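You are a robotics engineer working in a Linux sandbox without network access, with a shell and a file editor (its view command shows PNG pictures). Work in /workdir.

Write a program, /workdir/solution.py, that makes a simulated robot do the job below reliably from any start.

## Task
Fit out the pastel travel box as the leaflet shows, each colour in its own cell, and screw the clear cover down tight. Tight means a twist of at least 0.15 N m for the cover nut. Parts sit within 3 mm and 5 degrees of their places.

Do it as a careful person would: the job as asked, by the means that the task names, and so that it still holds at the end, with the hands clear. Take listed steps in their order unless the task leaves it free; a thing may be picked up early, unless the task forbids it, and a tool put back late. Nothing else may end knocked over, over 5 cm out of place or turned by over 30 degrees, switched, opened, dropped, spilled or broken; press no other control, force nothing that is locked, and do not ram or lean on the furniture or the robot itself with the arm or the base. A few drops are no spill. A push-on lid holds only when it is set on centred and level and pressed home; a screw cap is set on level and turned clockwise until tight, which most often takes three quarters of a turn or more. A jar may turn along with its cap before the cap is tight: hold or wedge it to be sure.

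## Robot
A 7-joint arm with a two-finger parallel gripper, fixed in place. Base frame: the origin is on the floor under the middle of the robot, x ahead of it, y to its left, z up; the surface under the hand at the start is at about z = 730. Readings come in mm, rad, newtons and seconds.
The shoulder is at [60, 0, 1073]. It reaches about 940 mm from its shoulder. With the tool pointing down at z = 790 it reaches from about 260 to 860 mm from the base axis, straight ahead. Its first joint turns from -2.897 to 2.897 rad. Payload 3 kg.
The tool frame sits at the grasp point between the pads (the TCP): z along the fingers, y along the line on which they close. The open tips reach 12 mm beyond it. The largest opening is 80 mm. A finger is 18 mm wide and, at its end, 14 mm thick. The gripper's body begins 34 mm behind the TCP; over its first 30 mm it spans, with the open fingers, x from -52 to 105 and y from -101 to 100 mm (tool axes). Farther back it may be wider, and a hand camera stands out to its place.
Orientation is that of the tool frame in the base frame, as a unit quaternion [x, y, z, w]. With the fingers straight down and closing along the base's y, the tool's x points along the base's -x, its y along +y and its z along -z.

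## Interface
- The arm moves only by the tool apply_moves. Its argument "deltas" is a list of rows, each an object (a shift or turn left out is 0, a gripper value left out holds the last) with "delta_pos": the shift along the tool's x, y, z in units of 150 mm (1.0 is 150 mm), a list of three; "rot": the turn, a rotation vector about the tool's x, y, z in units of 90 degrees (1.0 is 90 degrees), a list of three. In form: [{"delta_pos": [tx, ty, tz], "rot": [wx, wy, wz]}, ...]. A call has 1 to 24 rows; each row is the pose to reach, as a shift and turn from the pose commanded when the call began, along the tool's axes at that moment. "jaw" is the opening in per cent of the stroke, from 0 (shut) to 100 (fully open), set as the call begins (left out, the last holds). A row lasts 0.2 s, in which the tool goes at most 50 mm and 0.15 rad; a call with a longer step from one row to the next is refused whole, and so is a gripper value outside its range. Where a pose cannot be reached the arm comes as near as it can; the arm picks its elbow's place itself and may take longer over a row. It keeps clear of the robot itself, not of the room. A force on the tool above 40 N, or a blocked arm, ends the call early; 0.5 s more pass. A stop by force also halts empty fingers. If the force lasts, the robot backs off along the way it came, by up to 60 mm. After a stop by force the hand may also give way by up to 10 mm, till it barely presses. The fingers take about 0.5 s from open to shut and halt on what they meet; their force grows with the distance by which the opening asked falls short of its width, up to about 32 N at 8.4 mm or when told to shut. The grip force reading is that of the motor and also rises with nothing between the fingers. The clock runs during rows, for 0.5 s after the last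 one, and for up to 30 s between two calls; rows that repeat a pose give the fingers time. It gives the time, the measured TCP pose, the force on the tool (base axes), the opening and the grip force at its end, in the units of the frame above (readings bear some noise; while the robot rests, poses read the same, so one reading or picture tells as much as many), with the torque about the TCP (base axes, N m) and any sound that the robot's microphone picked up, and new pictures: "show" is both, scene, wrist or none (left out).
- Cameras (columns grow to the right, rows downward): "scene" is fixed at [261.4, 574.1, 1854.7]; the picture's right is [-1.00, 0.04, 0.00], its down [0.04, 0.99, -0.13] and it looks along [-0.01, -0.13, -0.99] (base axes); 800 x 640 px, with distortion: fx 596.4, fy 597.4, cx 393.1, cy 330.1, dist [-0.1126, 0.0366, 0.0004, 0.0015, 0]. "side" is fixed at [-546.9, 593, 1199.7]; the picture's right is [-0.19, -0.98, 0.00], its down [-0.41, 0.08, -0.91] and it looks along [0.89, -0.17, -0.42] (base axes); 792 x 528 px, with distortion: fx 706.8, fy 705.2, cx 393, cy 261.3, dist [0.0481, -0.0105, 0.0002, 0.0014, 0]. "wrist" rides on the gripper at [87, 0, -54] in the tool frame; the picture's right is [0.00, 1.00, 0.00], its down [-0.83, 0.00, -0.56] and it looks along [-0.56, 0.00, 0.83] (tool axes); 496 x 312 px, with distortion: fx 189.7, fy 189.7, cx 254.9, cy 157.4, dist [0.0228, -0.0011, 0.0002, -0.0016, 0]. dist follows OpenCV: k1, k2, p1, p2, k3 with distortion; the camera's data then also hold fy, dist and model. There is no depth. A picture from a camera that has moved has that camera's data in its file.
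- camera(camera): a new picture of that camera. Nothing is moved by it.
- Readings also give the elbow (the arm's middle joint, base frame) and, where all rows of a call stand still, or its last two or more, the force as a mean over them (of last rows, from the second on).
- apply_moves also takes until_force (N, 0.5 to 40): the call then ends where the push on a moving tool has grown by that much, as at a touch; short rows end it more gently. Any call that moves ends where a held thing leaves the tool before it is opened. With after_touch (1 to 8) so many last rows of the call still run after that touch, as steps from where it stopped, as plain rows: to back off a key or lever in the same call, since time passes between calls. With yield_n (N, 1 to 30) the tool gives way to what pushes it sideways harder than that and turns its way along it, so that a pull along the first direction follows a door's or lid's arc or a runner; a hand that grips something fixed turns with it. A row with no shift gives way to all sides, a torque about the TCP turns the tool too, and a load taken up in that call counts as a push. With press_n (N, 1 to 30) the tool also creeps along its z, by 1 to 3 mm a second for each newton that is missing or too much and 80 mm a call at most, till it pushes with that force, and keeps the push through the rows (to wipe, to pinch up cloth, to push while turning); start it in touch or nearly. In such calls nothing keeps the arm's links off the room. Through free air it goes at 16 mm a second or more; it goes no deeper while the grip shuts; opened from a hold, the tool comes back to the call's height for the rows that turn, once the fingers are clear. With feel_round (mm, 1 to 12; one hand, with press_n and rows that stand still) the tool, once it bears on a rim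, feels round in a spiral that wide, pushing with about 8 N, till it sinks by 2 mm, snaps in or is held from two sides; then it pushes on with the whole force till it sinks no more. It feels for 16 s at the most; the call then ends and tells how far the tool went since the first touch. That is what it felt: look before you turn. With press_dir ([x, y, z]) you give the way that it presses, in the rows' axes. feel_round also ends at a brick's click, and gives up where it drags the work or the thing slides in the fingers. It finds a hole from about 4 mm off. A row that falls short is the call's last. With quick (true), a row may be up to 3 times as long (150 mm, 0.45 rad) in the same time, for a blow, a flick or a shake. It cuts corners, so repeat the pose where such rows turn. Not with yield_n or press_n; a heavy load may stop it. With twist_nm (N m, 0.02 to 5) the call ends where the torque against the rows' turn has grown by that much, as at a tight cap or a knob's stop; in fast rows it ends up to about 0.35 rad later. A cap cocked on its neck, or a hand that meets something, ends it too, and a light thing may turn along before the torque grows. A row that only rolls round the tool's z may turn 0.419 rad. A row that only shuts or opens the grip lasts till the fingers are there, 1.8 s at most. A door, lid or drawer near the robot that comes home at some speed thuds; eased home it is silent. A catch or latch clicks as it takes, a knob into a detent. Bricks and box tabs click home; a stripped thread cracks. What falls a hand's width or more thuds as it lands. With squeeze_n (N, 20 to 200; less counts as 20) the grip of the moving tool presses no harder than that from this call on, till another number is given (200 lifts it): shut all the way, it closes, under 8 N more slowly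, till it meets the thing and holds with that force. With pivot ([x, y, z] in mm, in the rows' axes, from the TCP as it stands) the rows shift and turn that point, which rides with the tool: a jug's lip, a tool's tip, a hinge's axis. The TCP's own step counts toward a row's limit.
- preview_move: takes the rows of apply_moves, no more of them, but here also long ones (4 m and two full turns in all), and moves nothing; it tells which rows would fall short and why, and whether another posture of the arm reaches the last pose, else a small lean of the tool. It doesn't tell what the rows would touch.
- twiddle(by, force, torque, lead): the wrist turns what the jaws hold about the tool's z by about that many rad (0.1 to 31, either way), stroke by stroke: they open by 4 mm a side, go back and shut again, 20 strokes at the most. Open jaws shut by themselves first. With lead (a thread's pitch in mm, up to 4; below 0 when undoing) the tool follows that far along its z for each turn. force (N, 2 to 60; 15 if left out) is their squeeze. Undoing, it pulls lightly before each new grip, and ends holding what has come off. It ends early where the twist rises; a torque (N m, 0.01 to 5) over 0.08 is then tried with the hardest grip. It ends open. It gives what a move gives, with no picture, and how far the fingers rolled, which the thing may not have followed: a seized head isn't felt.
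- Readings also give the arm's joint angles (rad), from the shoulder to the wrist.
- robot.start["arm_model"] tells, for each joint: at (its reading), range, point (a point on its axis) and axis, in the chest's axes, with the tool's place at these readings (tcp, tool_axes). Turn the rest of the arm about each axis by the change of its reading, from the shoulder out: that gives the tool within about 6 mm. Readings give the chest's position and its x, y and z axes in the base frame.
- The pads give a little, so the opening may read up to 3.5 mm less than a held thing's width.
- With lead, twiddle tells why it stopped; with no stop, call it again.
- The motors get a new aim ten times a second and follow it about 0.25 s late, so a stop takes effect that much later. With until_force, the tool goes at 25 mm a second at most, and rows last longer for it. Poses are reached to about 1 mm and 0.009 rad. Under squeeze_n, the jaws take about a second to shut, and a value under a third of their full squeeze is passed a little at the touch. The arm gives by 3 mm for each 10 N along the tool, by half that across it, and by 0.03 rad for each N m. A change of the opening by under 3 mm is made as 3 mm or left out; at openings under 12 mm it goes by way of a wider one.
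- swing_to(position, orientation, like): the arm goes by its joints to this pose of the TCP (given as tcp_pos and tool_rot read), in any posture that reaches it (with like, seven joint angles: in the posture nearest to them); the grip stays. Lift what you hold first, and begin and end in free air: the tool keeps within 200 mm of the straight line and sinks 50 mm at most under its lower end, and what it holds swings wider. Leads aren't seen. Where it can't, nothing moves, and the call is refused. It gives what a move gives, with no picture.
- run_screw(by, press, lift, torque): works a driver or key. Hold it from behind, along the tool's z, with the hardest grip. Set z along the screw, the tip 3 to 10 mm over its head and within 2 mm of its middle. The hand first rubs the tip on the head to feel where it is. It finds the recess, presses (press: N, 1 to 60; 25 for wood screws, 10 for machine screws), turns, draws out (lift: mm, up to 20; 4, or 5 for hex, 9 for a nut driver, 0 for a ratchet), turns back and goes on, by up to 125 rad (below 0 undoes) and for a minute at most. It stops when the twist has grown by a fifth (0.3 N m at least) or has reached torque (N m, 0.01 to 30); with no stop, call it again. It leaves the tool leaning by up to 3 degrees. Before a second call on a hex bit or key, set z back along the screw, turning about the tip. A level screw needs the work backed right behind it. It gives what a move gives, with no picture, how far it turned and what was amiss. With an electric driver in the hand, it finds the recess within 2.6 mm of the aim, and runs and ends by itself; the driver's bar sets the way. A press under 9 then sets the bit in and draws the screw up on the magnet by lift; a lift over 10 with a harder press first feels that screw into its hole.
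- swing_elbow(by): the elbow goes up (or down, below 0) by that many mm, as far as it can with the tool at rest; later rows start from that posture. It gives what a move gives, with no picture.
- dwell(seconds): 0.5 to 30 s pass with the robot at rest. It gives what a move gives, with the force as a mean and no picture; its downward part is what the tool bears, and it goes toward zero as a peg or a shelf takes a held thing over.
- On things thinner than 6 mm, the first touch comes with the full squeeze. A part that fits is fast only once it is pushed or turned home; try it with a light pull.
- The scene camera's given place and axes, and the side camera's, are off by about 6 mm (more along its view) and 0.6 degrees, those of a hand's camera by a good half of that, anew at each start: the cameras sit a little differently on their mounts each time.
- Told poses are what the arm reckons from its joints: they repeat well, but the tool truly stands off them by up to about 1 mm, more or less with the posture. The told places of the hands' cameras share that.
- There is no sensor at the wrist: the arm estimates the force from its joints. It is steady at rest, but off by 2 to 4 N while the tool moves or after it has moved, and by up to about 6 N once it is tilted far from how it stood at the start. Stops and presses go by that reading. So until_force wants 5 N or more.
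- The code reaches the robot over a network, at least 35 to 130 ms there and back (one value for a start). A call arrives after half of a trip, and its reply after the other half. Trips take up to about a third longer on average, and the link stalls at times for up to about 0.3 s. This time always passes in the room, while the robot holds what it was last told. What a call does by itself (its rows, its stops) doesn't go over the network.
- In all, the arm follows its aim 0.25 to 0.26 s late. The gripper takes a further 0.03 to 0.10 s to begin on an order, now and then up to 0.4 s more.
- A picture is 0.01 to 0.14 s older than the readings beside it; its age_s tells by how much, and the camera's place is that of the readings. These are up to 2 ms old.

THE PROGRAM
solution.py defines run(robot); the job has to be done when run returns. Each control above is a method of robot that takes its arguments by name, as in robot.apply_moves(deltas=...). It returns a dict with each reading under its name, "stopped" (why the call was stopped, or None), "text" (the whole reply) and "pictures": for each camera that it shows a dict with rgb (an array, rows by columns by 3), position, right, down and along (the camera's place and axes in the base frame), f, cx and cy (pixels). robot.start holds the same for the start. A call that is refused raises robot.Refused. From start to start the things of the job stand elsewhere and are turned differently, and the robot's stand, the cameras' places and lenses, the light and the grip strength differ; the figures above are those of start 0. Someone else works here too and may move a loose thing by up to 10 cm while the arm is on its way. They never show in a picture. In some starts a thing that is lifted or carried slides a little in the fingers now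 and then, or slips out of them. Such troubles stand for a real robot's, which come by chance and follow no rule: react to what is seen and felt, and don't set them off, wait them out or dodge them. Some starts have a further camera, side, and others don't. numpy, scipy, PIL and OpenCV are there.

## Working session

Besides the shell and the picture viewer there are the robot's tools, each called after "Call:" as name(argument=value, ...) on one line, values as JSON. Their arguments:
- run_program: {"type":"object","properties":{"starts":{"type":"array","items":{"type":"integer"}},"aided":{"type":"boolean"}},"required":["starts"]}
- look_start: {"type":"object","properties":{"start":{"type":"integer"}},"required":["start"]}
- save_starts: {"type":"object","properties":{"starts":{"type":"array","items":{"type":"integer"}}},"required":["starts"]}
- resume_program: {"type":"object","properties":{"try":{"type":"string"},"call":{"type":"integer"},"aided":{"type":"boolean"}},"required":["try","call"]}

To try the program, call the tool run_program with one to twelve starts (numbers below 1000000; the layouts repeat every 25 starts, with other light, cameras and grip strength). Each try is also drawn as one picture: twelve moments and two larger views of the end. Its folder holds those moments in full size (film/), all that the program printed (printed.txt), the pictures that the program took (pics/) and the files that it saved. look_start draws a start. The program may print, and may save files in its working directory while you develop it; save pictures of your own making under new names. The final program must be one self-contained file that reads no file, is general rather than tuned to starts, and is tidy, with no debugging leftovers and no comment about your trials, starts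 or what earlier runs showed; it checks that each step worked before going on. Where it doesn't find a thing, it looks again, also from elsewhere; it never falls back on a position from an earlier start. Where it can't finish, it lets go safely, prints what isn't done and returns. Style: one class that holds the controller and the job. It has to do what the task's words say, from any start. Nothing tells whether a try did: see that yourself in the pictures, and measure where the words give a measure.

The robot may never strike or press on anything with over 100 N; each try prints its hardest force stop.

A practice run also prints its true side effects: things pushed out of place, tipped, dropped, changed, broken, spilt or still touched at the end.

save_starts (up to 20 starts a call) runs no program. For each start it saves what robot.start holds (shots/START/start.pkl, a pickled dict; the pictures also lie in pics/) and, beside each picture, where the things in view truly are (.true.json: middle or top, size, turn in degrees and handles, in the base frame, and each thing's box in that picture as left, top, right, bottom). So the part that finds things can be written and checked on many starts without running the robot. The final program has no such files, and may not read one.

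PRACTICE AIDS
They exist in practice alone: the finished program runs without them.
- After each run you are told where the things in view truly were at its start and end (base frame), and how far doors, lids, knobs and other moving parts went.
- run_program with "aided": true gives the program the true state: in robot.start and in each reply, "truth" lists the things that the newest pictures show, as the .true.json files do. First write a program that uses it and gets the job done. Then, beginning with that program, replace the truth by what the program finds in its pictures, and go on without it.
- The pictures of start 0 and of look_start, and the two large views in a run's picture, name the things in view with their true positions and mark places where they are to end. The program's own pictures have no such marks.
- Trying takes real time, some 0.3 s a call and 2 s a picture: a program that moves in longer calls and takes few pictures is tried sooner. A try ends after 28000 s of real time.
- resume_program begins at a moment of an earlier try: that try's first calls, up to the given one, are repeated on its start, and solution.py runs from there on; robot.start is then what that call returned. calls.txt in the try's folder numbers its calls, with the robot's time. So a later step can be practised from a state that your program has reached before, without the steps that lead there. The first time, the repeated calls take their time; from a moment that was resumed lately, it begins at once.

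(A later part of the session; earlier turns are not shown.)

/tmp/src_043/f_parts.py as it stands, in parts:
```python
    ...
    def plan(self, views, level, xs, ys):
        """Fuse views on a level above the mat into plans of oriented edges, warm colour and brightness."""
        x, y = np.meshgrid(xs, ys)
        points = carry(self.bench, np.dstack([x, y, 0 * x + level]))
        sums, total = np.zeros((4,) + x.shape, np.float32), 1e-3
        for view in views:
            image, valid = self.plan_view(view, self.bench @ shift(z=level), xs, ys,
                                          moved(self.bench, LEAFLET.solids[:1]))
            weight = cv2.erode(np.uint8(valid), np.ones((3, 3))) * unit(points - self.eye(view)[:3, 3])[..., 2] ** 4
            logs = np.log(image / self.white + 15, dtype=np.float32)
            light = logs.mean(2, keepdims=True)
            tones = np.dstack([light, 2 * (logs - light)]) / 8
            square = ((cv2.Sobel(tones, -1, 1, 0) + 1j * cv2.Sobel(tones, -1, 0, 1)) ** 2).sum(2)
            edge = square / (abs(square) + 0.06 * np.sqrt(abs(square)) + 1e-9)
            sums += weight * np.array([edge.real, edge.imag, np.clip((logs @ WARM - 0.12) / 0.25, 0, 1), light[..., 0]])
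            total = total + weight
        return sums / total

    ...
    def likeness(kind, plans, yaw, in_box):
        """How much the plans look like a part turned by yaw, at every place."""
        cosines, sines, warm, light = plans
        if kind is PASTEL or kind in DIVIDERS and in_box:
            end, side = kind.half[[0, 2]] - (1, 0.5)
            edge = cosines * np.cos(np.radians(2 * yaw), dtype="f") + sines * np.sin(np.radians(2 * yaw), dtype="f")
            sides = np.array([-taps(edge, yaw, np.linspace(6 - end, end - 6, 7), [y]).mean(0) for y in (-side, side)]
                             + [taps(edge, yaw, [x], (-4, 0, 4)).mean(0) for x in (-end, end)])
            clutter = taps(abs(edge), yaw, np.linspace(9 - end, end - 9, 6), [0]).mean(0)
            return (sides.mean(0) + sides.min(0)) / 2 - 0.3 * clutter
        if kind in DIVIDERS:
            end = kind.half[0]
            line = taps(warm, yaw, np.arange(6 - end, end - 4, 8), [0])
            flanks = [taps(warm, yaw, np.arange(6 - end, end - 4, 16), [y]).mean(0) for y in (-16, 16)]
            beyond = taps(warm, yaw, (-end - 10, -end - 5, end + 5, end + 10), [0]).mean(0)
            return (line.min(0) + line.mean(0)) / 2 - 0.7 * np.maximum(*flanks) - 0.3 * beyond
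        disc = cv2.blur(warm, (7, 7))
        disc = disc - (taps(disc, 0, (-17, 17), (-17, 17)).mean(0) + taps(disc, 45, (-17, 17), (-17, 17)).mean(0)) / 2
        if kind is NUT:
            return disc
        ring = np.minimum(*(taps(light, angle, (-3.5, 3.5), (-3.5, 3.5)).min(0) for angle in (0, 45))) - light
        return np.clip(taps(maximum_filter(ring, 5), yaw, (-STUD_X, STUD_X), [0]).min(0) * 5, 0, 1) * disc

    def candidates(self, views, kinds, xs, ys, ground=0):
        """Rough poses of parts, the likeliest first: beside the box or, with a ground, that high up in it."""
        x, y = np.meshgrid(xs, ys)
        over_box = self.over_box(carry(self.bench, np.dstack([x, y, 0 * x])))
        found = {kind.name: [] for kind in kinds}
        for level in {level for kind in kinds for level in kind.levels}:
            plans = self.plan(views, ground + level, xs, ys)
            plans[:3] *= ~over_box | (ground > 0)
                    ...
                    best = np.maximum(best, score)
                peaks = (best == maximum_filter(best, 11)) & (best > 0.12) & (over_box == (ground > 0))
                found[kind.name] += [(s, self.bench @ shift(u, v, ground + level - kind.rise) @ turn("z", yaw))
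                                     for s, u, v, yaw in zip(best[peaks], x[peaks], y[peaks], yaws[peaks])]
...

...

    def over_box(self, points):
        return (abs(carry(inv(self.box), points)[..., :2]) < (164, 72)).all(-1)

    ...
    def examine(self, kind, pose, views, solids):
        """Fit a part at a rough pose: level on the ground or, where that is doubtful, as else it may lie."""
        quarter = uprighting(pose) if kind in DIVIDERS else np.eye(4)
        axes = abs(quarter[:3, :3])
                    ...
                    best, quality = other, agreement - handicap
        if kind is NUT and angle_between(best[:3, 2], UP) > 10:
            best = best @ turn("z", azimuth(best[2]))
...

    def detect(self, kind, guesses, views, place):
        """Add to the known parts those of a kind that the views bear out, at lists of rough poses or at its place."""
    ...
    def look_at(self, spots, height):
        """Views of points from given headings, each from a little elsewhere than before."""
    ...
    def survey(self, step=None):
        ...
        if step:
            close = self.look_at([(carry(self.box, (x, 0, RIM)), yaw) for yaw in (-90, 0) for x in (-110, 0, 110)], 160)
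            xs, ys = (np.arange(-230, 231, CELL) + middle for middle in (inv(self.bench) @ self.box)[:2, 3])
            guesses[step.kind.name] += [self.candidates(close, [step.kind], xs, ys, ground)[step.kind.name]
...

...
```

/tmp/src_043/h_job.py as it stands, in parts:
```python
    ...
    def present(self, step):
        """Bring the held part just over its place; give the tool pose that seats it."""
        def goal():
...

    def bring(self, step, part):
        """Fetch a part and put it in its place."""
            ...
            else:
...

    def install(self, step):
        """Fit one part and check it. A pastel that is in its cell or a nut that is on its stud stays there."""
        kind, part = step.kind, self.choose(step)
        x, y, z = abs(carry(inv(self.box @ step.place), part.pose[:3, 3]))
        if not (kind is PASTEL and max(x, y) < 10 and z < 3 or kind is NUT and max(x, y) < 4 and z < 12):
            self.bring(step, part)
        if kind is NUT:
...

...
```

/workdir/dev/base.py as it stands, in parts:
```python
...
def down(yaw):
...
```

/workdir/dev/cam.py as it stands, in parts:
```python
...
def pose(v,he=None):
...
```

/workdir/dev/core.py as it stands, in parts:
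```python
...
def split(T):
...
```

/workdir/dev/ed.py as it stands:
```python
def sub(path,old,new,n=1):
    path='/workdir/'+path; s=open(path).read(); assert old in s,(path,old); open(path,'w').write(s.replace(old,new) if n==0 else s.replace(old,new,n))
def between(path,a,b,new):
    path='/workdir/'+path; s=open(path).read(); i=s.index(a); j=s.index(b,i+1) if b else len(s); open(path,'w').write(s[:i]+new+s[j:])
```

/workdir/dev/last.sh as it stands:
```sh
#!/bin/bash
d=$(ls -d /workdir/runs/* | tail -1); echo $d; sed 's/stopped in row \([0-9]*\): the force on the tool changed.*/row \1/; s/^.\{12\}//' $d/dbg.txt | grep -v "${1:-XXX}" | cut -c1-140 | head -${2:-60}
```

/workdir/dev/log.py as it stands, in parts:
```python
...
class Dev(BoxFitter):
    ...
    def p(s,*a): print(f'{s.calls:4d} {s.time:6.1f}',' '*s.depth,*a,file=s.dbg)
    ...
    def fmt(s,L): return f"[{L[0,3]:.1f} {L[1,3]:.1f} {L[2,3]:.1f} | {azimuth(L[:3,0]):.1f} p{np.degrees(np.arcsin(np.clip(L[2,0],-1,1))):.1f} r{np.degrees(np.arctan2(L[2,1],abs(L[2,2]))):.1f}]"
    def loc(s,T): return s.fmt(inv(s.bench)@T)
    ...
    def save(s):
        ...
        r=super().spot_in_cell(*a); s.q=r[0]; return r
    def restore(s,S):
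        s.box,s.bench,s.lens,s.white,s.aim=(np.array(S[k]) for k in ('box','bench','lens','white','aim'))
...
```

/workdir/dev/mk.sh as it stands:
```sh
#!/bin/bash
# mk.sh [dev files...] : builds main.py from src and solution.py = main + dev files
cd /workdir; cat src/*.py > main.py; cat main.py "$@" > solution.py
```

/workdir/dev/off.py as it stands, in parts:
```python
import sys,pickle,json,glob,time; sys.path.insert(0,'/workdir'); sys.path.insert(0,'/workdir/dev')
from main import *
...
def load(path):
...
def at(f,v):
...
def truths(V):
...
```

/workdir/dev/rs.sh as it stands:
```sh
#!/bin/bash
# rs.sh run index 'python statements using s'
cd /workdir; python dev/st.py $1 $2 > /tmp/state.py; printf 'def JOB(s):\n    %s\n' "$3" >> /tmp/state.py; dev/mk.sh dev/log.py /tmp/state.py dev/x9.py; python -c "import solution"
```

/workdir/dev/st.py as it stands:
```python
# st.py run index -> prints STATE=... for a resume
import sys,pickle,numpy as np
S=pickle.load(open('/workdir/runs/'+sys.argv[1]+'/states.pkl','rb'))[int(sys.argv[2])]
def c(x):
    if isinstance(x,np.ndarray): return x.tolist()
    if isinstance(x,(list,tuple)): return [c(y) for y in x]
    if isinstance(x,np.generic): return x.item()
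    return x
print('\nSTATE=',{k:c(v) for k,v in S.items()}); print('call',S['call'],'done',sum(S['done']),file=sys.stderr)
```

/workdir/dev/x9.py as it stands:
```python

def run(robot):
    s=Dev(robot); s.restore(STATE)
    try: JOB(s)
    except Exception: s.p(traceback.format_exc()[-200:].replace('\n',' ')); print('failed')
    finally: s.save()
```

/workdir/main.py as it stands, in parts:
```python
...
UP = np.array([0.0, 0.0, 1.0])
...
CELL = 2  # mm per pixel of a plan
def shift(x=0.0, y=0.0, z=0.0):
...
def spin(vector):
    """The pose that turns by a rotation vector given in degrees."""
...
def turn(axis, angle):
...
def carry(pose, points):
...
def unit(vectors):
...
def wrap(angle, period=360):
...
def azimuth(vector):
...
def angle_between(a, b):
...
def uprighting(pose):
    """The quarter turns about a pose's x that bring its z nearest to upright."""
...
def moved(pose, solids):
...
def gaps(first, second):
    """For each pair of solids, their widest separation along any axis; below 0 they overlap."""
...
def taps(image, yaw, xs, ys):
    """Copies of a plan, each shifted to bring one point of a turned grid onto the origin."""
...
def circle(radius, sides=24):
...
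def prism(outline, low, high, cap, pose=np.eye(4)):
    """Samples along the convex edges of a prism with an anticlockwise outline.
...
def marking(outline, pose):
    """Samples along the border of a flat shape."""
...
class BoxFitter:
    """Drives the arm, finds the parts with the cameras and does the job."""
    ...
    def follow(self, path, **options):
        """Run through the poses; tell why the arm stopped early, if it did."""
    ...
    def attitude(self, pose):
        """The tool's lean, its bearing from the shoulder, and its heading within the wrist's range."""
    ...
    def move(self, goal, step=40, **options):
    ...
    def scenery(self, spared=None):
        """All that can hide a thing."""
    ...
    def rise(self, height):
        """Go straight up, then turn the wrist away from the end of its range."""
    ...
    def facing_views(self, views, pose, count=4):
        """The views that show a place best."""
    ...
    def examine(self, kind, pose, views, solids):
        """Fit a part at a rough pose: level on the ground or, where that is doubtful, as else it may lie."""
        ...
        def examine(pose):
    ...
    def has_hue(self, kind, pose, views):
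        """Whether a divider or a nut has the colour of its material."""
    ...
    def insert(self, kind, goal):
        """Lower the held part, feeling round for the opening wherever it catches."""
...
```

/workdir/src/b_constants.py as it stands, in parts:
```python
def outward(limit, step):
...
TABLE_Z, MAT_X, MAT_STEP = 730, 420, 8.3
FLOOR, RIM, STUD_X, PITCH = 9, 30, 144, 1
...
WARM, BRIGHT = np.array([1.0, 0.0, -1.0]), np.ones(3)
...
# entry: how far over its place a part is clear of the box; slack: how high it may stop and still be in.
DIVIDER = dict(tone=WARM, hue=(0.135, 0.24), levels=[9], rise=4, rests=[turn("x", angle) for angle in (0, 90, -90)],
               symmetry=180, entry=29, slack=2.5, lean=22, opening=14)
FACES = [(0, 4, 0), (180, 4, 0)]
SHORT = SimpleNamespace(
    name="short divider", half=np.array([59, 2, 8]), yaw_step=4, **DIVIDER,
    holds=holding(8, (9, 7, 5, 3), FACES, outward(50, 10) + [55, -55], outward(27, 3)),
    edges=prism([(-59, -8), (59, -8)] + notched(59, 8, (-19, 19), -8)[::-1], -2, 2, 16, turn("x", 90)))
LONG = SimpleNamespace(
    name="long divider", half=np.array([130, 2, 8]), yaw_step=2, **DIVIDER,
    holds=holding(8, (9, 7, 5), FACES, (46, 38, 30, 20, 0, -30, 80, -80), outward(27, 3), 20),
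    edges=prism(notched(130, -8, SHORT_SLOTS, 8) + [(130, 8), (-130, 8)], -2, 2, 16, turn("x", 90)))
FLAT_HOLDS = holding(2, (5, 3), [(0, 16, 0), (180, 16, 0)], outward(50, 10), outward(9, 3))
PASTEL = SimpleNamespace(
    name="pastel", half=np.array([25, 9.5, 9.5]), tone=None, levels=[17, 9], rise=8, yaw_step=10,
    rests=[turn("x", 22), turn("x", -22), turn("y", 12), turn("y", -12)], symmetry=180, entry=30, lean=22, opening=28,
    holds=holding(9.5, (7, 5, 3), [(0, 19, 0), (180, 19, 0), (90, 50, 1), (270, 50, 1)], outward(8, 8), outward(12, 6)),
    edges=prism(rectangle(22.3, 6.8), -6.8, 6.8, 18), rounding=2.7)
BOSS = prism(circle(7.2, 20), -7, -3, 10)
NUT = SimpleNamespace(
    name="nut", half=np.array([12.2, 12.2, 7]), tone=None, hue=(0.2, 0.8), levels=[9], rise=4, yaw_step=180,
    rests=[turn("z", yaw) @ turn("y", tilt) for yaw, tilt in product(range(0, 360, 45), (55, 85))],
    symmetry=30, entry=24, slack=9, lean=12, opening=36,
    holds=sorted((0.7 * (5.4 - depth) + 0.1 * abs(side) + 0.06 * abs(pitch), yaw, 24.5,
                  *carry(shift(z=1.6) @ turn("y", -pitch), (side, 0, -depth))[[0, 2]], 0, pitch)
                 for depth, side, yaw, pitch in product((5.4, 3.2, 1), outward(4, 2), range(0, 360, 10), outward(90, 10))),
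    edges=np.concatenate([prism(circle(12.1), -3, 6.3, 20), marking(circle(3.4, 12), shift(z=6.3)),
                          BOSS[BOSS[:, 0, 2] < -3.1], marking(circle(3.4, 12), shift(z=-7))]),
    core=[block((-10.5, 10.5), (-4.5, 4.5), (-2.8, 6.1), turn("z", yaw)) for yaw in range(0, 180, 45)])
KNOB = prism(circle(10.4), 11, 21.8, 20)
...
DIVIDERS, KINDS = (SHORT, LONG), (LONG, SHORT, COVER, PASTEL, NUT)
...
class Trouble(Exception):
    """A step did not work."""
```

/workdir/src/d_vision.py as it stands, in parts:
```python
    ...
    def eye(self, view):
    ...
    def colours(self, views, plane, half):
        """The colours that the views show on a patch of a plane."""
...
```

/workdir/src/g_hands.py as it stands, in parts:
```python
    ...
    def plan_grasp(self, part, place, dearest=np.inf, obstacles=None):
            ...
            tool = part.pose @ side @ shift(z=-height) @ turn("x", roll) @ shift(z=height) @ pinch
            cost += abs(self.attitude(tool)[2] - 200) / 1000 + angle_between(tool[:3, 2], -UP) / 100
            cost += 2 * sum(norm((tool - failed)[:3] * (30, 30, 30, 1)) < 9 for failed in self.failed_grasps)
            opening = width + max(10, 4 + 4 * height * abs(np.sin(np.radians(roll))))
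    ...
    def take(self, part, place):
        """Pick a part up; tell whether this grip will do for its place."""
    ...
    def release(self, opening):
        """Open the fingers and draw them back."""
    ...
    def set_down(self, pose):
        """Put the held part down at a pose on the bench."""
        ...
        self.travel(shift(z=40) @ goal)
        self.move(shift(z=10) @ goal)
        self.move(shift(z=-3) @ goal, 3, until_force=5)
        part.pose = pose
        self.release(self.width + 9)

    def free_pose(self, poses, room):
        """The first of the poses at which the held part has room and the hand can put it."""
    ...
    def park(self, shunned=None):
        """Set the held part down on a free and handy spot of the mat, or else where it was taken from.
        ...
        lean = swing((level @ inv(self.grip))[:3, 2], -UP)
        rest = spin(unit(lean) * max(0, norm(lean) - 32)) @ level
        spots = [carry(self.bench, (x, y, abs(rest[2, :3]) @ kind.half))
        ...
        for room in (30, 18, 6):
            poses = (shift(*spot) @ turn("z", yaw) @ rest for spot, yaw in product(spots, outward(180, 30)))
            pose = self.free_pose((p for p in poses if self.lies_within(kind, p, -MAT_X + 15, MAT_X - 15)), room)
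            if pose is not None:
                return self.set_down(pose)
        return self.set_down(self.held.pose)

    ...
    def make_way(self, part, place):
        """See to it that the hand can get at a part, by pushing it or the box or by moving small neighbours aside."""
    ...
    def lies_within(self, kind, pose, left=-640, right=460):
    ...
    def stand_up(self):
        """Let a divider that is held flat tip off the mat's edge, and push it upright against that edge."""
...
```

```bash
cd /workdir && python - <<'EOF'
import sys; sys.path.insert(0,'/workdir/dev')
from ed import *
sub('src/b_constants.py','prism(circle(7.2, 20), -7, -3, 10)','prism(circle(7.7, 20), -7.3, -2.5, 10)')
sub('src/b_constants.py','prism(circle(12.1), -3, 6.3, 20), marking(circle(3.4, 12), shift(z=6.3))','prism(circle(12.1), -2.5, 6.5, 20), marking(circle(3.4, 12), shift(z=6.5))')
sub('src/b_constants.py','< -3.1], marking(circle(3.4, 12), shift(z=-7))','< -2.6], marking(circle(3.4, 12), shift(z=-7.3))')
sub('src/b_constants.py','(-2.8, 6.1)','(-2.3, 6.3)')
EOF
dev/mk.sh dev/log.py; cat > dev/mkdiv.py <<'EOF'
import sys,re,os; sys.path.insert(0,'/workdir/dev')
from off import *
Z=pickle.load(open('/tmp/div.pkl','rb')) if len(sys.argv)>2 else []
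for d in sorted(glob.glob('/workdir/runs/'+sys.argv[1]+'_*')):
    f,V=load(d); ns=[]; armed=False
    for l in open(d+'/dbg.txt'):
        armed|='FAULT drop' in l
        if armed and (m:=re.search(r'survey \d+ to pic (\d+)',l)): ns.append(int(m[1])); armed=False
    for n in ns:
        vs=[]; k=n
        while V[k].tag=='survey': vs.insert(0,V[k]); k-=1
        at(f,vs[-1]); st=[t for t in f.steps if not t.done][0]
        if st.kind not in DIVIDERS: continue
        T=[t for t in truths(vs) if t['name']==st.kind.name]; o=[]
        for t in T:
            c=carry(inv(f.box),t['centre'])
            if abs(c[0])<200 and abs(c[1])<112 and not any(s.done and norm(c-s.place[:3,3])<3 for s in f.steps): o.append((*c,wrap(t['yaw']-azimuth(f.box[:3,0]),180),t['tilt']))
        print(d[-11:],n,st.name,np.array(o))
        for v in vs: v.image=None; v.l={k:x for k,x in v.l.items() if k!='rgb'}
        Z.append(dict(run=d[-11:],start=f.D['start'],bench=f.bench,lens=f.lens,white=f.white,views=vs,true=o))
    del f,V
pickle.dump(Z,open('/tmp/div.pkl','wb'))
EOF
python dev/mkdiv.py 045
```

```text
045_start64 70 short divider [[-55.2  78.5  27.8 -83.8  92. ]]
045_start65 71 long divider [[ 0.6  9.1 38.1  0.1  0. ]]
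045_start66 61 short divider [[-23.8   6.2  28.  -77.9  12. ]]
045_start68 71 long divider [[ -0.5 -50.9  37.6   0.6   0. ]]
045_start69 76 long divider [[ -0.4 -28.6  37.8  -0.2   0. ]]
045_start70 78 long divider [[ -0.  -38.4  38.   -0.2   0. ]]
045_start80 78 long divider [[-0.2  8.7 37.9 -0.1  0. ]]
045_start82 66 short divider [[ 16.2  16.5  24.1 -37.4  98. ]]
```

```bash
cd /workdir && cat > /tmp/t6.py <<'EOF'
import sys; sys.path.insert(0,'/workdir/dev')
from off import *
from PIL import Image
Z=pickle.load(open('/tmp/div.pkl','rb')); ims=[]
for z in Z:
    f=BoxFitter(SimpleNamespace(start=z['start'])); f.lens,f.white,f.bench=z['lens'],z['white'],z['bench']; v=z['views'][-5]; at(f,v)
    im=cv2.GaussianBlur(v.rgb.astype('f'),(0,0),.6); L=np.log(im/f.white+15)
    rg,gb=L[...,0]-L[...,1],L[...,1]-L[...,2]
    pale=np.clip((gb-0.9*abs(rg-0.07)-0.02)/0.08,0,1)
    st=[t for t in f.steps if t.done]; 
    def med(P,h): v.image=im; c=np.log(np.median(f.colours([v],P,h),0)/f.white+15); return np.array([c[0]-c[1],c[1]-c[2],c.mean()])
    np.set_printoptions(precision=2); print(z['run'],med(f.box@st[0].place@shift(z=8),(12,.5)),med(f.box@shift(143,30,30),(8,12)),med(f.box@shift(96,0,9),(8,8)))
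    ims.append(np.hstack([v.rgb,np.repeat(np.uint8(pale*255)[...,None],3,2)])[:220])
Image.fromarray(np.vstack([np.hstack(ims[i:i+2]) for i in (0,2,6)])).resize((1300,432)).save('/tmp/v.png')
EOF
python /tmp/t6.py
```

```text
045_start64 [0.1  0.18 5.23] [0.29 0.28 4.78] [-0.01 -0.01  5.26]
045_start65 [0.12 0.21 4.96] [0.3  0.25 4.74] [-0.   -0.02  5.19]
045_start66 [0.13 0.2  4.86] [0.31 0.28 4.67] [-0.01 -0.02  5.19]
045_start68 [0.13 0.2  4.87] [0.3  0.27 4.62] [-0.01 -0.02  5.1 ]
045_start69 [0.13 0.19 4.88] [0.29 0.26 4.6 ] [-0.   -0.01  4.8 ]
045_start70 [0.09 0.18 5.02] [0.3  0.26 4.62] [-0.02 -0.01  5.02]
045_start80 [0.1  0.17 5.  ] [0.3  0.27 4.8 ] [-0.   -0.01  5.21]
045_start82 [0.1  0.16 5.18] [0.28 0.26 4.78] [-0.01 -0.01  5.28]
```

View /tmp/v.png

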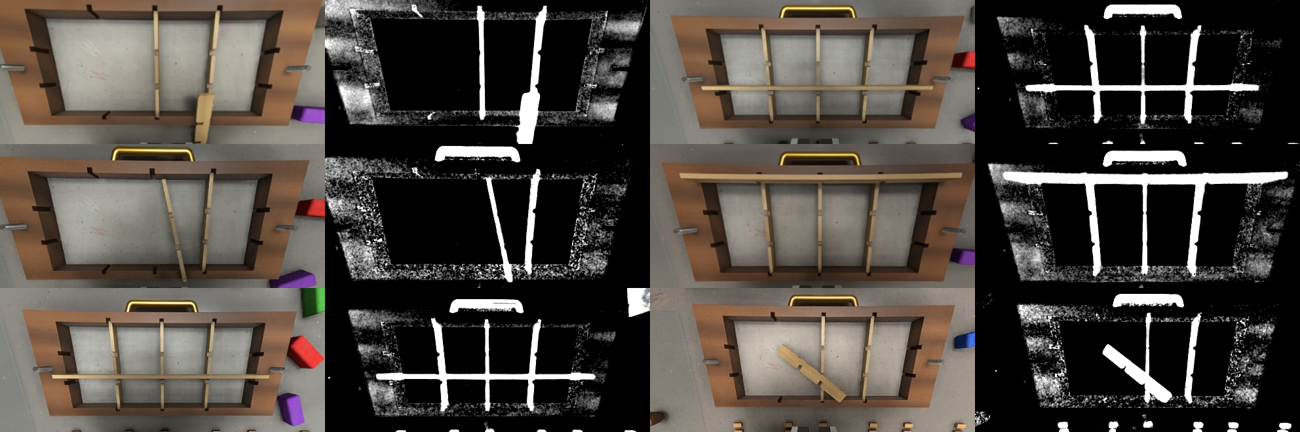

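```bash
cd /workdir && cat > /tmp/e4.py <<'EOF'
import sys; sys.path.insert(0,'/workdir/dev')
from ed import *
P='src/f_parts.py'
sub(P,'plans of oriented edges, warm colour and brightness.','plans of oriented edges, warm colour, pale wood and brightness.')
sub(P,'np.zeros((4,) + x.shape','np.zeros((5,) + x.shape')
sub(P,'''            sums += weight * np.array([edge.real, edge.imag, np.clip((logs @ WARM - 0.12) / 0.25, 0, 1), light[..., 0]])
''','''            warm = np.clip((logs @ WARM - 0.12) / 0.25, 0, 1)
            pale = np.clip((logs @ (0, 1, -1) - abs(logs @ (1, -1, 0) - 0.07) - 0.04) / 0.08, 0, 1)
            sums += weight * np.array([edge.real, edge.imag, warm, pale, light[..., 0]])
''')
sub(P,'cosines, sines, warm, light = plans\n        if kind is PASTEL or kind in DIVIDERS and in_box:','cosines, sines, warm, pale, light = plans\n        if kind is PASTEL:')
between(P,'            end = kind.half[0]\n','            return (line.min','''            end, wood = kind.half[0], pale if in_box else warm
            line = taps(wood, yaw, np.arange(6 - end, end - 4, 8), [0])
            flanks = [taps(wood, yaw, np.arange(6 - end, end - 4, 16), [y]).mean(0) for y in (-16, 16)]
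            beyond = taps(wood, yaw, (-end - 10, -end - 5, end + 5, end + 10), [0]).mean(0)
''')
sub(P,'''& (over_box == (ground > 0))
''','''& (over_box == (ground > 0))
''')
sub(P,"over_box = self.over_box(carry(self.bench, np.dstack([x, y, 0 * x])))","over_box = self.over_box(carry(self.bench, np.dstack([x, y, 0 * x])), 35 * (ground > 0))")
sub(P,"def over_box(self, points):\n        return (abs(carry(inv(self.box), points)[..., :2]) < (164, 72)).all(-1)","def over_box(self, points, margin=0):\n        return (abs(carry(inv(self.box), points)[..., :2]) - margin < (164, 72)).all(-1)")
sub('src/b_constants.py','rests=[turn("x", angle) for angle in (0, 90, -90)],\n','\n               rests=[turn("y", pitch) @ turn("x", roll) for pitch, roll in product(outward(12, 12), outward(90, 90))],\n')
sub('src/b_constants.py','rise=4, \n               rests','rise=4,\n               rests')
EOF
python /tmp/e4.py; dev/mk.sh dev/log.py; cat > /tmp/t7.py <<'EOF'
import sys; sys.path.insert(0,'/workdir/dev')
from off import *
Z=pickle.load(open('/tmp/div.pkl','rb'))
def one(i):
    cv2.setNumThreads(0); z=Z[i]
    f=BoxFitter(SimpleNamespace(start=z['start'])); f.lens,f.white,f.bench=z['lens'],z['white'],z['bench']; views=[SimpleNamespace(**vars(v)) for v in z['views']]; at(f,views[-1])
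    for v in views: v.image=cv2.GaussianBlur(v.rgb.astype('f'),(0,0),.6)
    st=[t for t in f.steps if not t.done][0]; k=st.kind; close=views[-6:]; t=time.time()
    xs, ys = (np.arange(-230, 231, CELL) + middle for middle in (inv(f.bench) @ f.box)[:2, 3])
    G=[f.candidates(views[:-6],[k],np.arange(-660, 500, CELL), np.arange(-206, 290, CELL))[k.name]]+[f.candidates(close,[k],xs,ys,g)[k.name] for g in (FLOOR,20,RIM)]
    f.detect(k,G,views,f.box@st.place)
    return f"{z['run'][-2:]} true {np.array(z['true'])} t{time.time()-t:.0f} n{[len(g) for g in G]}"+''.join(f"\n     {p.quality:.2f} {fmt(inv(f.box)@p.pose)}" for p in f.parts)
if __name__=='__main__':
    from multiprocessing import Pool
    print(*Pool(2).map(one,eval(sys.argv[1]) if len(sys.argv)>1 else range(len(Z))),sep='\n')
EOF
python /tmp/t7.py
```

```text
64 true [[-55.2  78.5  27.8 -83.8  92. ]] t19 n[77, 16, 15, 16]
     0.54 [72.2 -99.0 7.9 | -179.9 p0.0 r0.1]
65 true [[ 0.6  9.1 38.1  0.1  0. ]] t32 n[40, 40, 31, 25]
     0.54 [0.9 10.2 38.7 | 0.1 p-0.4 r4.8]
     0.57 [0.1 -156.1 9.0 | 0.1 p-0.1 r-0.3]
66 true [[-23.8   6.2  28.  -77.9  12. ]] t28 n[93, 10, 19, 22]
     0.57 [103.8 118.5 8.0 | -0.0 p-0.0 r0.1]
     0.55 [71.0 -119.0 8.8 | -0.1 p-0.1 r-0.1]
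68 true [[ -0.5 -50.9  37.6   0.6   0. ]] t34 n[26, 39, 28, 15]
     0.57 [0.2 -155.6 8.9 | 0.0 p-0.1 r-0.3]
69 true [[ -0.4 -28.6  37.8  -0.2   0. ]] t45 n[40, 53, 56, 37]
     0.42 [-0.5 -28.7 39.0 | -0.3 p0.2 r0.1]
70 true [[ -0.  -38.4  38.   -0.2   0. ]] t37 n[12, 58, 50, 34]
     0.38 [-26.6 -38.9 38.3 | -0.1 p0.1 r-1.0]
80 true [[-0.2  8.7 37.9 -0.1  0. ]] t31 n[29, 35, 36, 23]
     0.57 [-0.0 -155.4 8.9 | -0.1 p-0.1 r-0.3]
     0.43 [0.2 8.4 38.4 | -0.0 p-0.2 r-0.3]
82 true [[ 16.2  16.5  24.1 -37.4  98. ]] t15 n[69, 25, 24, 22]
     0.58 [129.1 -104.2 8.7 | 2.0 p-0.0 r-0.0]
```

```bash
cd /workdir && python - <<'EOF'
s=open('/tmp/t7.py').read()
s=s.replace("    f.detect(k,G,views,f.box@st.place)\n    return","""    o=''
    for g in G[1:]:
        for r,(sc,p) in enumerate(g):
            L=inv(f.box)@p; T=z['true'][0]
            if norm(L[:2,3]-T[:2])<25 and abs(wrap(azimuth(L[:3,0])-T[3],180))<10:
                e,q=f.examine(k,p,f.facing_views(views,p),f.scenery())
                o+=f"\\n  #{r} {sc:.2f} {fmt(L)} -> {q:.2f} {fmt(inv(f.box)@e)} gap {gaps(moved(e,k.solids),f.scenery()).min():.1f} hue {f.has_hue(k,e,views)}"; break
    return f"{z['run'][-2:]} true {np.array(z['true'])}"+o
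    return""")
open('/tmp/t8.py','w').write(s)
EOF
python /tmp/t8.py
```

```text
64 true [[-55.2  78.5  27.8 -83.8  92. ]]
  #8 0.33 [-58.3 79.8 25.0 | 96.2 p0.0 r0.0] -> 0.45 [-56.3 78.2 27.3 | 95.8 p-24.2 r88.2] gap -0.4 hue True
65 true [[ 0.6  9.1 38.1  0.1  0. ]]
  #0 0.83 [4.0 12.0 14.0 | 0.1 p0.0 r0.0] -> 0.47 [1.4 11.9 18.2 | -0.0 p-0.1 r0.7] gap -14.9 hue True
  #0 0.80 [2.0 12.0 25.0 | 0.1 p0.0 r0.0] -> 0.48 [2.7 11.0 31.2 | 0.1 p-0.5 r3.4] gap -6.7 hue True
  #0 0.86 [-0.0 10.0 35.0 | 0.1 p0.0 r0.0] -> 0.54 [0.9 10.2 38.7 | 0.1 p-0.4 r4.8] gap -0.2 hue True
66 true [[-23.8   6.2  28.  -77.9  12. ]]
  #1 0.50 [-24.0 0.0 14.0 | 103.9 p0.0 r0.0] -> 0.49 [-24.4 6.3 28.0 | 102.8 p11.6 r-2.4] gap -0.8 hue True
  #3 0.79 [-24.0 4.0 25.0 | 103.9 p0.0 r0.0] -> 0.50 [-24.4 6.3 28.4 | 102.6 p11.6 r-2.5] gap -0.3 hue True
  #7 0.63 [-26.0 10.0 35.0 | 103.9 p0.0 r0.0] -> 0.50 [-24.4 6.3 28.5 | 102.6 p11.6 r-2.5] gap -0.3 hue True
68 true [[ -0.5 -50.9  37.6   0.6   0. ]]
  #0 0.89 [0.1 -56.0 14.0 | 0.1 p0.0 r0.0] -> 0.49 [0.4 -60.1 14.8 | 4.1 p12.7 r-10.9] gap -12.2 hue True
  #0 0.88 [0.1 -52.0 25.0 | 0.1 p0.0 r0.0] -> 0.52 [0.4 -56.8 28.4 | 3.4 p11.5 r-15.6] gap -11.7 hue True
  #0 0.86 [4.1 -50.0 35.0 | 0.1 p0.0 r0.0] -> 0.54 [6.4 -54.7 36.0 | 2.8 p8.9 r-15.6] gap -9.9 hue True
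69 true [[ -0.4 -28.6  37.8  -0.2   0. ]]
  #1 0.83 [1.9 -32.0 14.0 | -0.2 p0.0 r0.0] -> 0.33 [0.9 -24.5 20.0 | -0.3 p0.1 r87.8] gap -7.4 hue False
  #1 0.80 [-0.1 -30.0 25.0 | -0.2 p0.0 r0.0] -> 0.41 [-0.3 -28.7 38.8 | -0.3 p0.1 r0.1] gap 0.6 hue True
  #0 0.86 [-2.1 -28.0 35.0 | -0.2 p0.0 r0.0] -> 0.42 [-0.5 -28.7 38.9 | -0.3 p0.1 r0.1] gap 0.6 hue True
70 true [[ -0.  -38.4  38.   -0.2   0. ]]
  #1 0.84 [2.0 -42.0 14.0 | -0.0 p0.0 r0.0] -> 0.36 [1.0 -39.9 33.6 | 0.4 p1.9 r-0.3] gap -3.0 hue True
  #1 0.83 [2.0 -40.0 25.0 | -0.0 p0.0 r0.0] -> 0.43 [3.9 -37.9 41.9 | -0.2 p-0.3 r-1.3] gap 3.1 hue True
  #0 0.90 [-2.0 -38.0 35.0 | -0.0 p0.0 r0.0] -> 0.44 [-1.2 -37.8 42.2 | -0.0 p0.4 r-1.3] gap 3.4 hue True
80 true [[-0.2  8.7 37.9 -0.1  0. ]]
  #0 0.81 [2.0 10.0 14.0 | -0.0 p0.0 r0.0] -> 0.51 [0.8 10.0 24.7 | -0.1 p0.7 r0.1] gap -9.1 hue True
  #0 0.81 [0.0 10.0 25.0 | -0.0 p0.0 r0.0] -> 0.48 [0.1 9.7 33.4 | -0.2 p2.2 r5.8] gap -3.9 hue True
  #0 0.86 [0.0 8.0 35.0 | -0.0 p0.0 r0.0] -> 0.44 [-0.0 8.4 38.5 | 0.0 p-0.1 r-0.4] gap 0.3 hue True
82 true [[ 16.2  16.5  24.1 -37.4  98. ]]
  #1 0.90 [14.0 20.0 14.0 | 140.1 p0.0 r0.0] -> 0.56 [16.4 16.6 22.6 | 143.1 p11.3 r87.3] gap -1.6 hue True
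  #0 0.90 [16.0 18.0 25.0 | 140.1 p0.0 r0.0] -> 0.56 [16.5 16.4 23.0 | 143.1 p11.8 r86.8] gap -1.0 hue True
  #1 0.76 [16.0 20.0 35.0 | 140.1 p0.0 r0.0] -> 0.56 [16.5 16.5 23.3 | 143.0 p11.4 r85.9] gap -0.7 hue True
```

```bash
cd /workdir && cat > /tmp/e5.py <<'EOF'
import sys; sys.path.insert(0,'/workdir/dev')
from ed import *
P='src/b_constants.py'
between(P,'DIVIDER = dict','FACES =','''DIVIDER = dict(tone=WARM, hue=(0.135, 0.24), levels=[9], rise=4, symmetry=180, entry=29, slack=2.5, lean=22, opening=14)
''')
sub(P,'''yaw_step=4, **DIVIDER,
''','''yaw_step=4, **DIVIDER,
    rests=[turn("y", pitch) @ turn("x", roll) for pitch, roll in product(outward(14, 14), outward(90, 90))],
''')
sub(P,'''yaw_step=2, **DIVIDER,
''','''yaw_step=2, **DIVIDER,
    rests=[turn("x", roll) for roll in outward(90, 90)],
''')
sub('src/f_parts.py','''            close = self.look_at([(carry(self.box, (x, 0, RIM)), yaw) for yaw in (-90, 0) for x in (-110, 0, 110)], 160)
''','''            close = self.look_at([(carry(self.box, (x, y, RIM)), yaw)
                                  for y, yaw in ((50, -90), (-50, 0)) for x in (-110, 0, 110)], 160)
''')
# gentle approach when setting down
sub('src/g_hands.py','''        self.move(shift(z=10) @ goal)
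        self.move(shift(z=-3) @ goal, 3, until_force=5)
''','''        if self.move(shift(z=-3) @ goal, 4, until_force=5) and self.tool[2, 3] > goal[2, 3] + 12:
            raise Trouble(f"something is in the way of the {part.kind.name}")
''')
sub('src/h_job.py','''        x, y, z = abs(carry(inv(self.box @ step.place), part.pose[:3, 3]))
        if not (kind is PASTEL and max(x, y) < 10 and z < 3 or kind is NUT and max(x, y) < 4 and z < 12):
''','''        x, y, z = carry(inv(self.box @ step.place), part.pose[:3, 3])
        aside = max(abs(x), abs(y))
        if not (kind is PASTEL and aside < 10 and z < 3 or kind is NUT and aside < 4 and z < 12):
''')
EOF
python /tmp/e5.py; dev/mk.sh dev/log.py; python - <<'EOF'
s=open('/tmp/t7.py').read()
s=s.replace("    f.detect(k,G,views,f.box@st.place)\n","""    if k is SHORT: f.detect(LONG,[f.candidates(views[:-6],[LONG],np.arange(-660, 500, CELL), np.arange(-206, 290, CELL))[LONG.name]],views,None)
    f.detect(k,G,views,f.box@st.place)
""").replace("for p in f.parts)","for p in f.parts if p.kind is k and (abs(carry(inv(f.box),p.pose[:3,3])[:2])<(200,112)).all())")
open('/tmp/t7.py','w').write(s)
EOF
python /tmp/t7.py
```

```text
64 true [[-55.2  78.5  27.8 -83.8  92. ]] t25 n[77, 16, 15, 16]
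65 true [[ 0.6  9.1 38.1  0.1  0. ]] t17 n[40, 40, 31, 25]
     0.54 [0.9 10.2 38.7 | 0.1 p-0.4 r4.8]
66 true [[-23.8   6.2  28.  -77.9  12. ]] t31 n[93, 10, 19, 22]
     0.50 [-24.4 6.3 28.5 | 102.5 p11.7 r-2.4]
68 true [[ -0.5 -50.9  37.6   0.6   0. ]] t21 n[26, 39, 28, 15]
     0.45 [5.6 -50.7 43.3 | -0.0 p-0.8 r-1.7]
69 true [[ -0.4 -28.6  37.8  -0.2   0. ]] t21 n[40, 53, 56, 37]
     0.41 [-0.4 -28.7 38.9 | -0.3 p0.1 r0.1]
70 true [[ -0.  -38.4  38.   -0.2   0. ]] t20 n[12, 58, 50, 34]
     0.44 [-1.6 -38.1 41.1 | 0.3 p1.8 r-1.2]
80 true [[-0.2  8.7 37.9 -0.1  0. ]] t23 n[29, 35, 36, 23]
     0.44 [-0.3 8.4 38.5 | 0.0 p0.1 r-0.4]
82 true [[ 16.2  16.5  24.1 -37.4  98. ]] t27 n[69, 25, 24, 22]
     0.56 [16.4 16.6 22.6 | 143.1 p11.4 r87.3]
```

```bash
cd /workdir && for d in runs/039_* runs/043_*; do awk '/== 1[89] nut/{n=1} n&&/goal/{g=$6} n&&g&&/STOP/{printf "%.1f ", $6-g; g=0}' $d/dbg.txt; done; echo; cat > /tmp/e6.py <<'EOF'
import sys; sys.path.insert(0,'/workdir/dev')
from ed import *
sub('src/b_constants.py','range(0, 360, 10), outward(90, 10)))','range(0, 360, 10), outward(150, 10)))')
sub('src/f_parts.py','quarter = uprighting(pose) if kind in DIVIDERS else np.eye(4)','quarter = uprighting(pose) if kind in DIVIDERS or pose[2, 2] < -0.98 else np.eye(4)')
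P='src/g_hands.py'
sub(P,'''            cost += abs(self.attitude(tool)[2] - 200) / 1000 + angle_between(tool[:3, 2], -UP) / 100
''','''            if tool[2, 2] > -0.6:
                continue
            cost += abs(self.attitude(tool)[2] - 200) / 1000 + angle_between(tool[:3, 2], -UP) / 100
''')
between(P,'        rest = spin(unit(lean)','        return self.set_down(self.held.pose)','''        spots = [carry(self.bench, (x, y, 0)) for x, y in product(range(-380, 381, 20), range(-170, 61, 20))]
        spots = sorted((spot for spot in spots if shunned is None or norm(spot - shunned.pose[:3, 3]) > 200),
                       key=lambda spot: norm(spot - self.bench[:3, 3]) + norm(spot - now[:3, 3]) / 2)
        for room in (30, 18, 6):
            rest = spin(unit(lean) * max(0, norm(lean) - 28)) @ level
            poses = (shift(*spot + UP * (abs(rest[2, :3]) @ kind.half)) @ turn("z", yaw) @ rest
                     for spot, yaw in product(spots, outward(180, 30)))
            pose = self.free_pose((p for p in poses if self.lies_within(kind, p, -MAT_X + 15, MAT_X - 15)), room)
            if pose is not None:
                return self.set_down(pose)
''')
sub(P,'''            rest = spin(unit(lean) * max(0, norm(lean) - 28)) @ level
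''','')
sub(P,'''        spots = [carry(self.bench, (x, y, 0)) for x, y in product(range(-380, 381, 20), range(-170, 61, 20))]
''','''        rest = spin(unit(lean) * max(0, norm(lean) - 28)) @ level
        spots = [carry(self.bench, (x, y, abs(rest[2, :3]) @ kind.half))
                 for x, y in product(range(-380, 381, 20), range(-170, 61, 20))]
''')
sub(P,'''            poses = (shift(*spot + UP * (abs(rest[2, :3]) @ kind.half)) @ turn("z", yaw) @ rest
                     for spot, yaw in product(spots, outward(180, 30)))
''','''            poses = (shift(*spot) @ turn("z", yaw) @ rest for spot, yaw in product(spots, outward(180, 30)))
''')
between('src/h_job.py','    def bring','    def install','''    def fetch(self, step, part):
        """Take a part, setting it down and taking it anew till the grip is fit for its place."""
        for _ in range(5):
            self.make_way(part, step.place)
            if self.take(part, step.place):
                return
            if step.kind in DIVIDERS and abs(self.grip[1, 2]) > 0.7:
                self.stand_up()
            else:
                self.park()
        raise Trouble(f"there is no good grip on the {step.name}")

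    def bring(self, step, part):
        """Fetch a part and put it in its place. A nut that slips right down its stud is upside down."""
        for _ in range(3):
            self.fetch(step, part)
            goal = self.present(step)
            if step.kind is PASTEL:
                self.move(goal, 4, until_force=6)
            else:
                self.insert(step.kind, goal)
            if step.kind is not NUT or self.tool[2, 3] > goal[2, 3] + 3:
                part.pose = self.box @ step.place
                return self.release(step.kind.opening)
            self.rise(40)
            self.park()
            part.pose = part.pose @ turn("x", 180)
        raise Trouble("the nut does not catch its thread")

''')
EOF
python /tmp/e6.py; python - <<'EOF'
import pickle
S=pickle.load(open('/workdir/runs/045_start69/states.pkl','rb')); print([(i,s['call'],sum(s['done'])) for i,s in enumerate(S)][-8:])
S=pickle.load(open('/workdir/runs/045_start66/states.pkl','rb')); print([(i,s['call'],sum(s['done'])) for i,s in enumerate(S)][-8:])
EOF
```

```text
16.6 6.7 6.9 6.9 6.3 5.8 6.5 6.2 5.7 6.0 6.4 6.3 6.0 6.2 6.6 5.9 6.3 6.3 6.1 5.9 6.2 6.4 6.5 6.4 6.2 6.2 6.2 6.7 6.4 6.2 6.4 6.4 6.0 6.2 6.3 5.9 6.4 7.1 6.2 6.2 6.4 6.9 6.6 6.2 
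[(22, 756, 18), (23, 820, 18), (24, 1026, 19), (25, 1087, 19), (26, 1151, 19), (27, 1233, 19), (28, 1289, 19), (29, 1346, 19)]
[(20, 649, 17), (21, 669, 18), (22, 877, 19), (23, 942, 19), (24, 1035, 19), (25, 1091, 19), (26, 1147, 19), (27, 1204, 19)]
```

```bash
cd /workdir && dev/rs.sh 045_start69 26 's.persist(s.install,s.steps[19]); print("done",s.steps[19].done)'
```

```text
call 1151 done 19
```

Call:
resume_program(try="045_start69", call=1151, aided=true)

```text
start 69: the program ran to its end; ended at 1812 s after 93 calls; force stops 0; side effects: none; picture: runs/046_start69/film.png
truly, at the start (base frame, mm): pastel travel box middle [577.0, 120.0, 764.0], turned -90.0 degrees; short divider middle [694.0, 392.0, 747.0], turned -120.0 degrees; short divider middle [705.0, 168.0, 747.0], turned -90.0 degrees; short divider middle [705.0, 16.0, 747.0], turned -90.0 degrees; long divider middle [432.0, 120.0, 747.0], turned -90.0 degrees; long divider middle [468.0, 120.0, 747.0], turned -90.0 degrees; jumbo pastel middle [463.0, 479.0, 748.0], turned 87.0 degrees; jumbo pastel middle [502.0, 356.0, 748.0], turned 36.0 degrees; jumbo pastel middle [569.0, 359.0, 748.0], turned -123.0 degrees; jumbo pastel middle [415.0, 511.0, 748.0], turned -122.0 degrees; jumbo pastel middle [577.0, 429.0, 748.0], turned 61.0 degrees; jumbo pastel middle [686.0, 493.0, 748.0], turned 171.0 degrees; jumbo pastel middle [488.0, 599.0, 739.0], turned -91.0 degrees; jumbo pastel middle [670.0, 572.0, 739.0], turned -18.0 degrees; jumbo pastel middle [622.0, 612.0, 739.0], turned -139.0 degrees; jumbo pastel middle [743.0, 470.0, 748.0], turned 73.0 degrees
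truly, at the end (base frame, mm): pastel travel box middle [579.0, 117.0, 764.0], turned -90.0 degrees; short divider middle [589.0, 52.0, 755.0], turned 180.0 degrees; short divider middle [589.0, 180.0, 755.0], turned 0.0 degrees; short divider middle [589.0, 116.0, 755.0], turned 0.0 degrees; long divider middle [570.0, 117.0, 755.0], turned -90.0 degrees; long divider middle [608.0, 116.0, 755.0], turned -90.0 degrees; jumbo pastel middle [627.0, 213.0, 756.0], turned 90.0 degrees; jumbo pastel middle [627.0, 148.0, 756.0], turned 90.0 degrees; jumbo pastel middle [627.0, 84.0, 756.0], turned -90.0 degrees; jumbo pastel middle [627.0, 21.0, 756.0], turned -90.0 degrees; jumbo pastel middle [589.0, 213.0, 756.0], turned 89.0 degrees; jumbo pastel middle [590.0, 150.0, 756.0], turned 88.0 degrees; jumbo pastel middle [589.0, 85.0, 756.0], turned -89.0 degrees; jumbo pastel middle [589.0, 21.0, 756.0], turned -90.0 degrees; jumbo pastel middle [551.0, 213.0, 756.0], turned -90.0 degrees; jumbo pastel middle [551.0, 148.0, 756.0], turned 90.0 degrees
failed
```

```bash
cd /workdir && dev/last.sh " box \[\|wrench\|regain\|settle" 70
```

```text
/workdir/runs/046_start69
 == 19 nut real 0
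   locate [0]  [-11.5 -113.1 7.0 | 0.0 p0.0 r-0.0] 0.71
   locate [0, 1]  [-12.0 -112.4 3.6 | -0.4 p-1.7 r3.5] 0.49
   locate [0, 2]  [-12.0 -112.1 3.7 | -0.9 p-1.9 r3.2] 0.52
   take [-11.6 -113.1 16.2 | -60.4 p-3.9 r-0.3] gap 3.0 cost 3.1 direct True t 1.8 w 22.9 [-0.0 -0.0 12.7 | -60.0 p-0.0 r-0.0]
   grip 3 [0.1 -0.4 13.1 | -60.0 p-0.1 r0.0] 0.42 0.52 0.6
   grip 4 [-0.2 -0.6 13.0 | -60.0 p-0.1 r0.1] 0.44 0.5 0.4
   goal [-144.4 -0.5 54.0 | -60.0 p-0.1 r0.1] off [-0.4 0.1 -20.2 | 0.2 p-0.0 r0.1]
   set down [-40.0 -130.0 7.0 | -0.2 p0.0 r0.0]
   STOP [-44.3 -132.8 17.0 | -60.2 p-0.1 r-0.0] F [0.8 1.8 0. ] w 22.9 row 11
   locate [5]  [-40.2 -130.7 7.3 | -164.3 p0.0 r0.0] 0.5
   locate [5, 6]  [-40.2 -130.7 7.2 | 153.3 p0.0 r-0.0] 0.53
   locate [5, 7]  [-40.3 -130.8 7.4 | 120.6 p0.0 r0.0] 0.51
   locate [5, 8]  [-40.2 -130.7 7.4 | 121.6 p0.0 r-0.0] 0.52
   take [-39.3 -132.6 17.3 | -59.4 p-30.0 r-0.0] gap 2.5 cost 17.6 direct False t 3.2 w 22.9 [3.5 -0.0 9.9 | -180.0 p30.0 r0.0]
   set down [-20.0 -130.0 14.1 | -88.5 p-58.0 r-0.0]
   TROUBLE something is in the way of the nut
 == recover
 set down [0.0 -130.0 14.1 | -90.2 p-58.0 r-0.0]
 TROUBLE something is in the way of the nut
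 == recover
 set down [0.0 -130.0 14.1 | -89.9 p-58.0 r-0.0]
 TROUBLE something is in the way of the nut
 == recover
 set down [0.0 -130.0 14.1 | -90.1 p-58.0 r-0.0]
 TROUBLE something is in the way of the nut
 == recover
 set down [0.0 -130.0 14.1 | -90.3 p-58.0 r-0.0]
 TROUBLE something is in the way of the nut
 == recover
 STOP [-3.1 -138.3 73.1 | 89.8 p27.5 r0.3] F [0.7 1.2 2.3] w 0.0 stopped in row 3: the held thing left the tool; the commanded pose is now t
 set down [0.0 -130.0 14.1 | -89.8 p-58.0 r-0.0]
 TROUBLE something is in the way of the nut
        ~~~~~~~~~~~~~~~~^^^^^^   File "solution.py", line 1036, in set_down     raise Trouble(f"something is in the way of the {part.kind.na
```

```bash
cd /workdir && grep -A4 "set down .-20" runs/046_start69/dbg.txt | cut -c1-200; grep -B2 -A1 "fell short" runs/045_start69/dbg.txt | cut -c1-200; python - <<'EOF'
import sys; sys.path.insert(0,'/workdir/dev')
from ed import *
sub('dev/log.py',"    def restore(s,S):","""    def follow(s,path,**o):
        r=super().follow(path,**o)
        if r=='the arm fell short': s.p('SHORT',s.loc(path[-1]),'at',s.loc(s.tool),s.joints,[l for l in s.reply['text'].split('\\n') if 'row' in l][:2])
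        return r
    def restore(s,S):""")
sub('src/f_parts.py','if kind is NUT and angle_between(best[:3, 2], UP) > 10:','if kind is NUT and abs(best[2, 2]) < 0.98:')
EOF
sed -n '40,50p' runs/046_start69/calls.txt | head -0; dev/rs.sh 045_start69 26 's.steps[19].done=False; P=s.bench@shift(-20,-130,14.1)@turn("z",-88.5)@turn("y",58); G=shift(3.5,0,9.9)@turn("z",180)@turn("y",-30)@turn("x",180); T=s.bench@shift(-20,-138,30)@turn("z",90)@DOWN@turn("y",28); s.p(s.loc(T),s.reaches(T)); s.travel(shift(z=40)@T); s.p(s.joints); s.move(T,4,until_force=5); s.p(s.loc(s.tool),s.joints,s.reply["text"][:300])'
```

```text
  36 1682.2    set down [-20.0 -130.0 14.1 | -88.5 p-58.0 r-0.0]
  38 1688.6    settle [-19.8 -137.7 61.1 | 91.5 p28.0 r0.0] [-1.2 -2.2 -0.9] [-0.3  0.   0.9] [ 2.3  1.7 -1.1  2.7  2.2  1.1 -3.6]
  39 1690.6    TROUBLE something is in the way of the nut
  39 1690.6  == recover
  45 1702.3  box [9] [0.4 -0.2 0.0 | -0.0 p0.0 r0.0] 0.56 0.55 
1028 1430.8    locate [282]  [82.0 -192.5 8.5 | 90.0 p87.9 r0.0] 0.3
1029 1448.7    take [82.0 -197.9 17.4 | 90.0 p47.9 r-0.0] gap 2.7 cost 9.4 direct False t 10.2 w 34.6 
1029 1448.7    TROUBLE the way was cut short (the arm fell short)
1029 1448.7  == recovercall 1151 done 19
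```

Call:
resume_program(try="045_start69", call=1151, aided=true)

```text
start 69: the program ran to its end; ended at 1624 s after 2 calls; force stops 0; side effects: none; picture: runs/047_start69/film.png
truly, at the start (base frame, mm): pastel travel box middle [577.0, 120.0, 764.0], turned -90.0 degrees; short divider middle [694.0, 392.0, 747.0], turned -120.0 degrees; short divider middle [705.0, 168.0, 747.0], turned -90.0 degrees; short divider middle [705.0, 16.0, 747.0], turned -90.0 degrees; long divider middle [432.0, 120.0, 747.0], turned -90.0 degrees; long divider middle [468.0, 120.0, 747.0], turned -90.0 degrees; jumbo pastel middle [463.0, 479.0, 748.0], turned 87.0 degrees; jumbo pastel middle [502.0, 356.0, 748.0], turned 36.0 degrees; jumbo pastel middle [569.0, 359.0, 748.0], turned -123.0 degrees; jumbo pastel middle [415.0, 511.0, 748.0], turned -122.0 degrees; jumbo pastel middle [577.0, 429.0, 748.0], turned 61.0 degrees; jumbo pastel middle [686.0, 493.0, 748.0], turned 171.0 degrees; jumbo pastel middle [488.0, 599.0, 739.0], turned -91.0 degrees; jumbo pastel middle [670.0, 572.0, 739.0], turned -18.0 degrees; jumbo pastel middle [622.0, 612.0, 739.0], turned -139.0 degrees; jumbo pastel middle [743.0, 470.0, 748.0], turned 73.0 degrees
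truly, at the end (base frame, mm): pastel travel box middle [579.0, 117.0, 764.0], turned -90.0 degrees; short divider middle [589.0, 52.0, 755.0], turned 180.0 degrees; short divider middle [589.0, 180.0, 755.0], turned 0.0 degrees; short divider middle [589.0, 116.0, 755.0], turned 0.0 degrees; long divider middle [570.0, 117.0, 755.0], turned -90.0 degrees; long divider middle [608.0, 116.0, 755.0], turned -90.0 degrees; jumbo pastel middle [627.0, 213.0, 756.0], turned 90.0 degrees; jumbo pastel middle [627.0, 148.0, 756.0], turned 90.0 degrees; jumbo pastel middle [627.0, 84.0, 756.0], turned -90.0 degrees; jumbo pastel middle [627.0, 21.0, 756.0], turned -90.0 degrees; jumbo pastel middle [589.0, 213.0, 756.0], turned 89.0 degrees; jumbo pastel middle [590.0, 150.0, 756.0], turned 88.0 degrees; jumbo pastel middle [589.0, 85.0, 756.0], turned -89.0 degrees; jumbo pastel middle [589.0, 21.0, 756.0], turned -90.0 degrees; jumbo pastel middle [551.0, 213.0, 756.0], turned -90.0 degrees; jumbo pastel middle [551.0, 148.0, 756.0], turned 90.0 degrees
```

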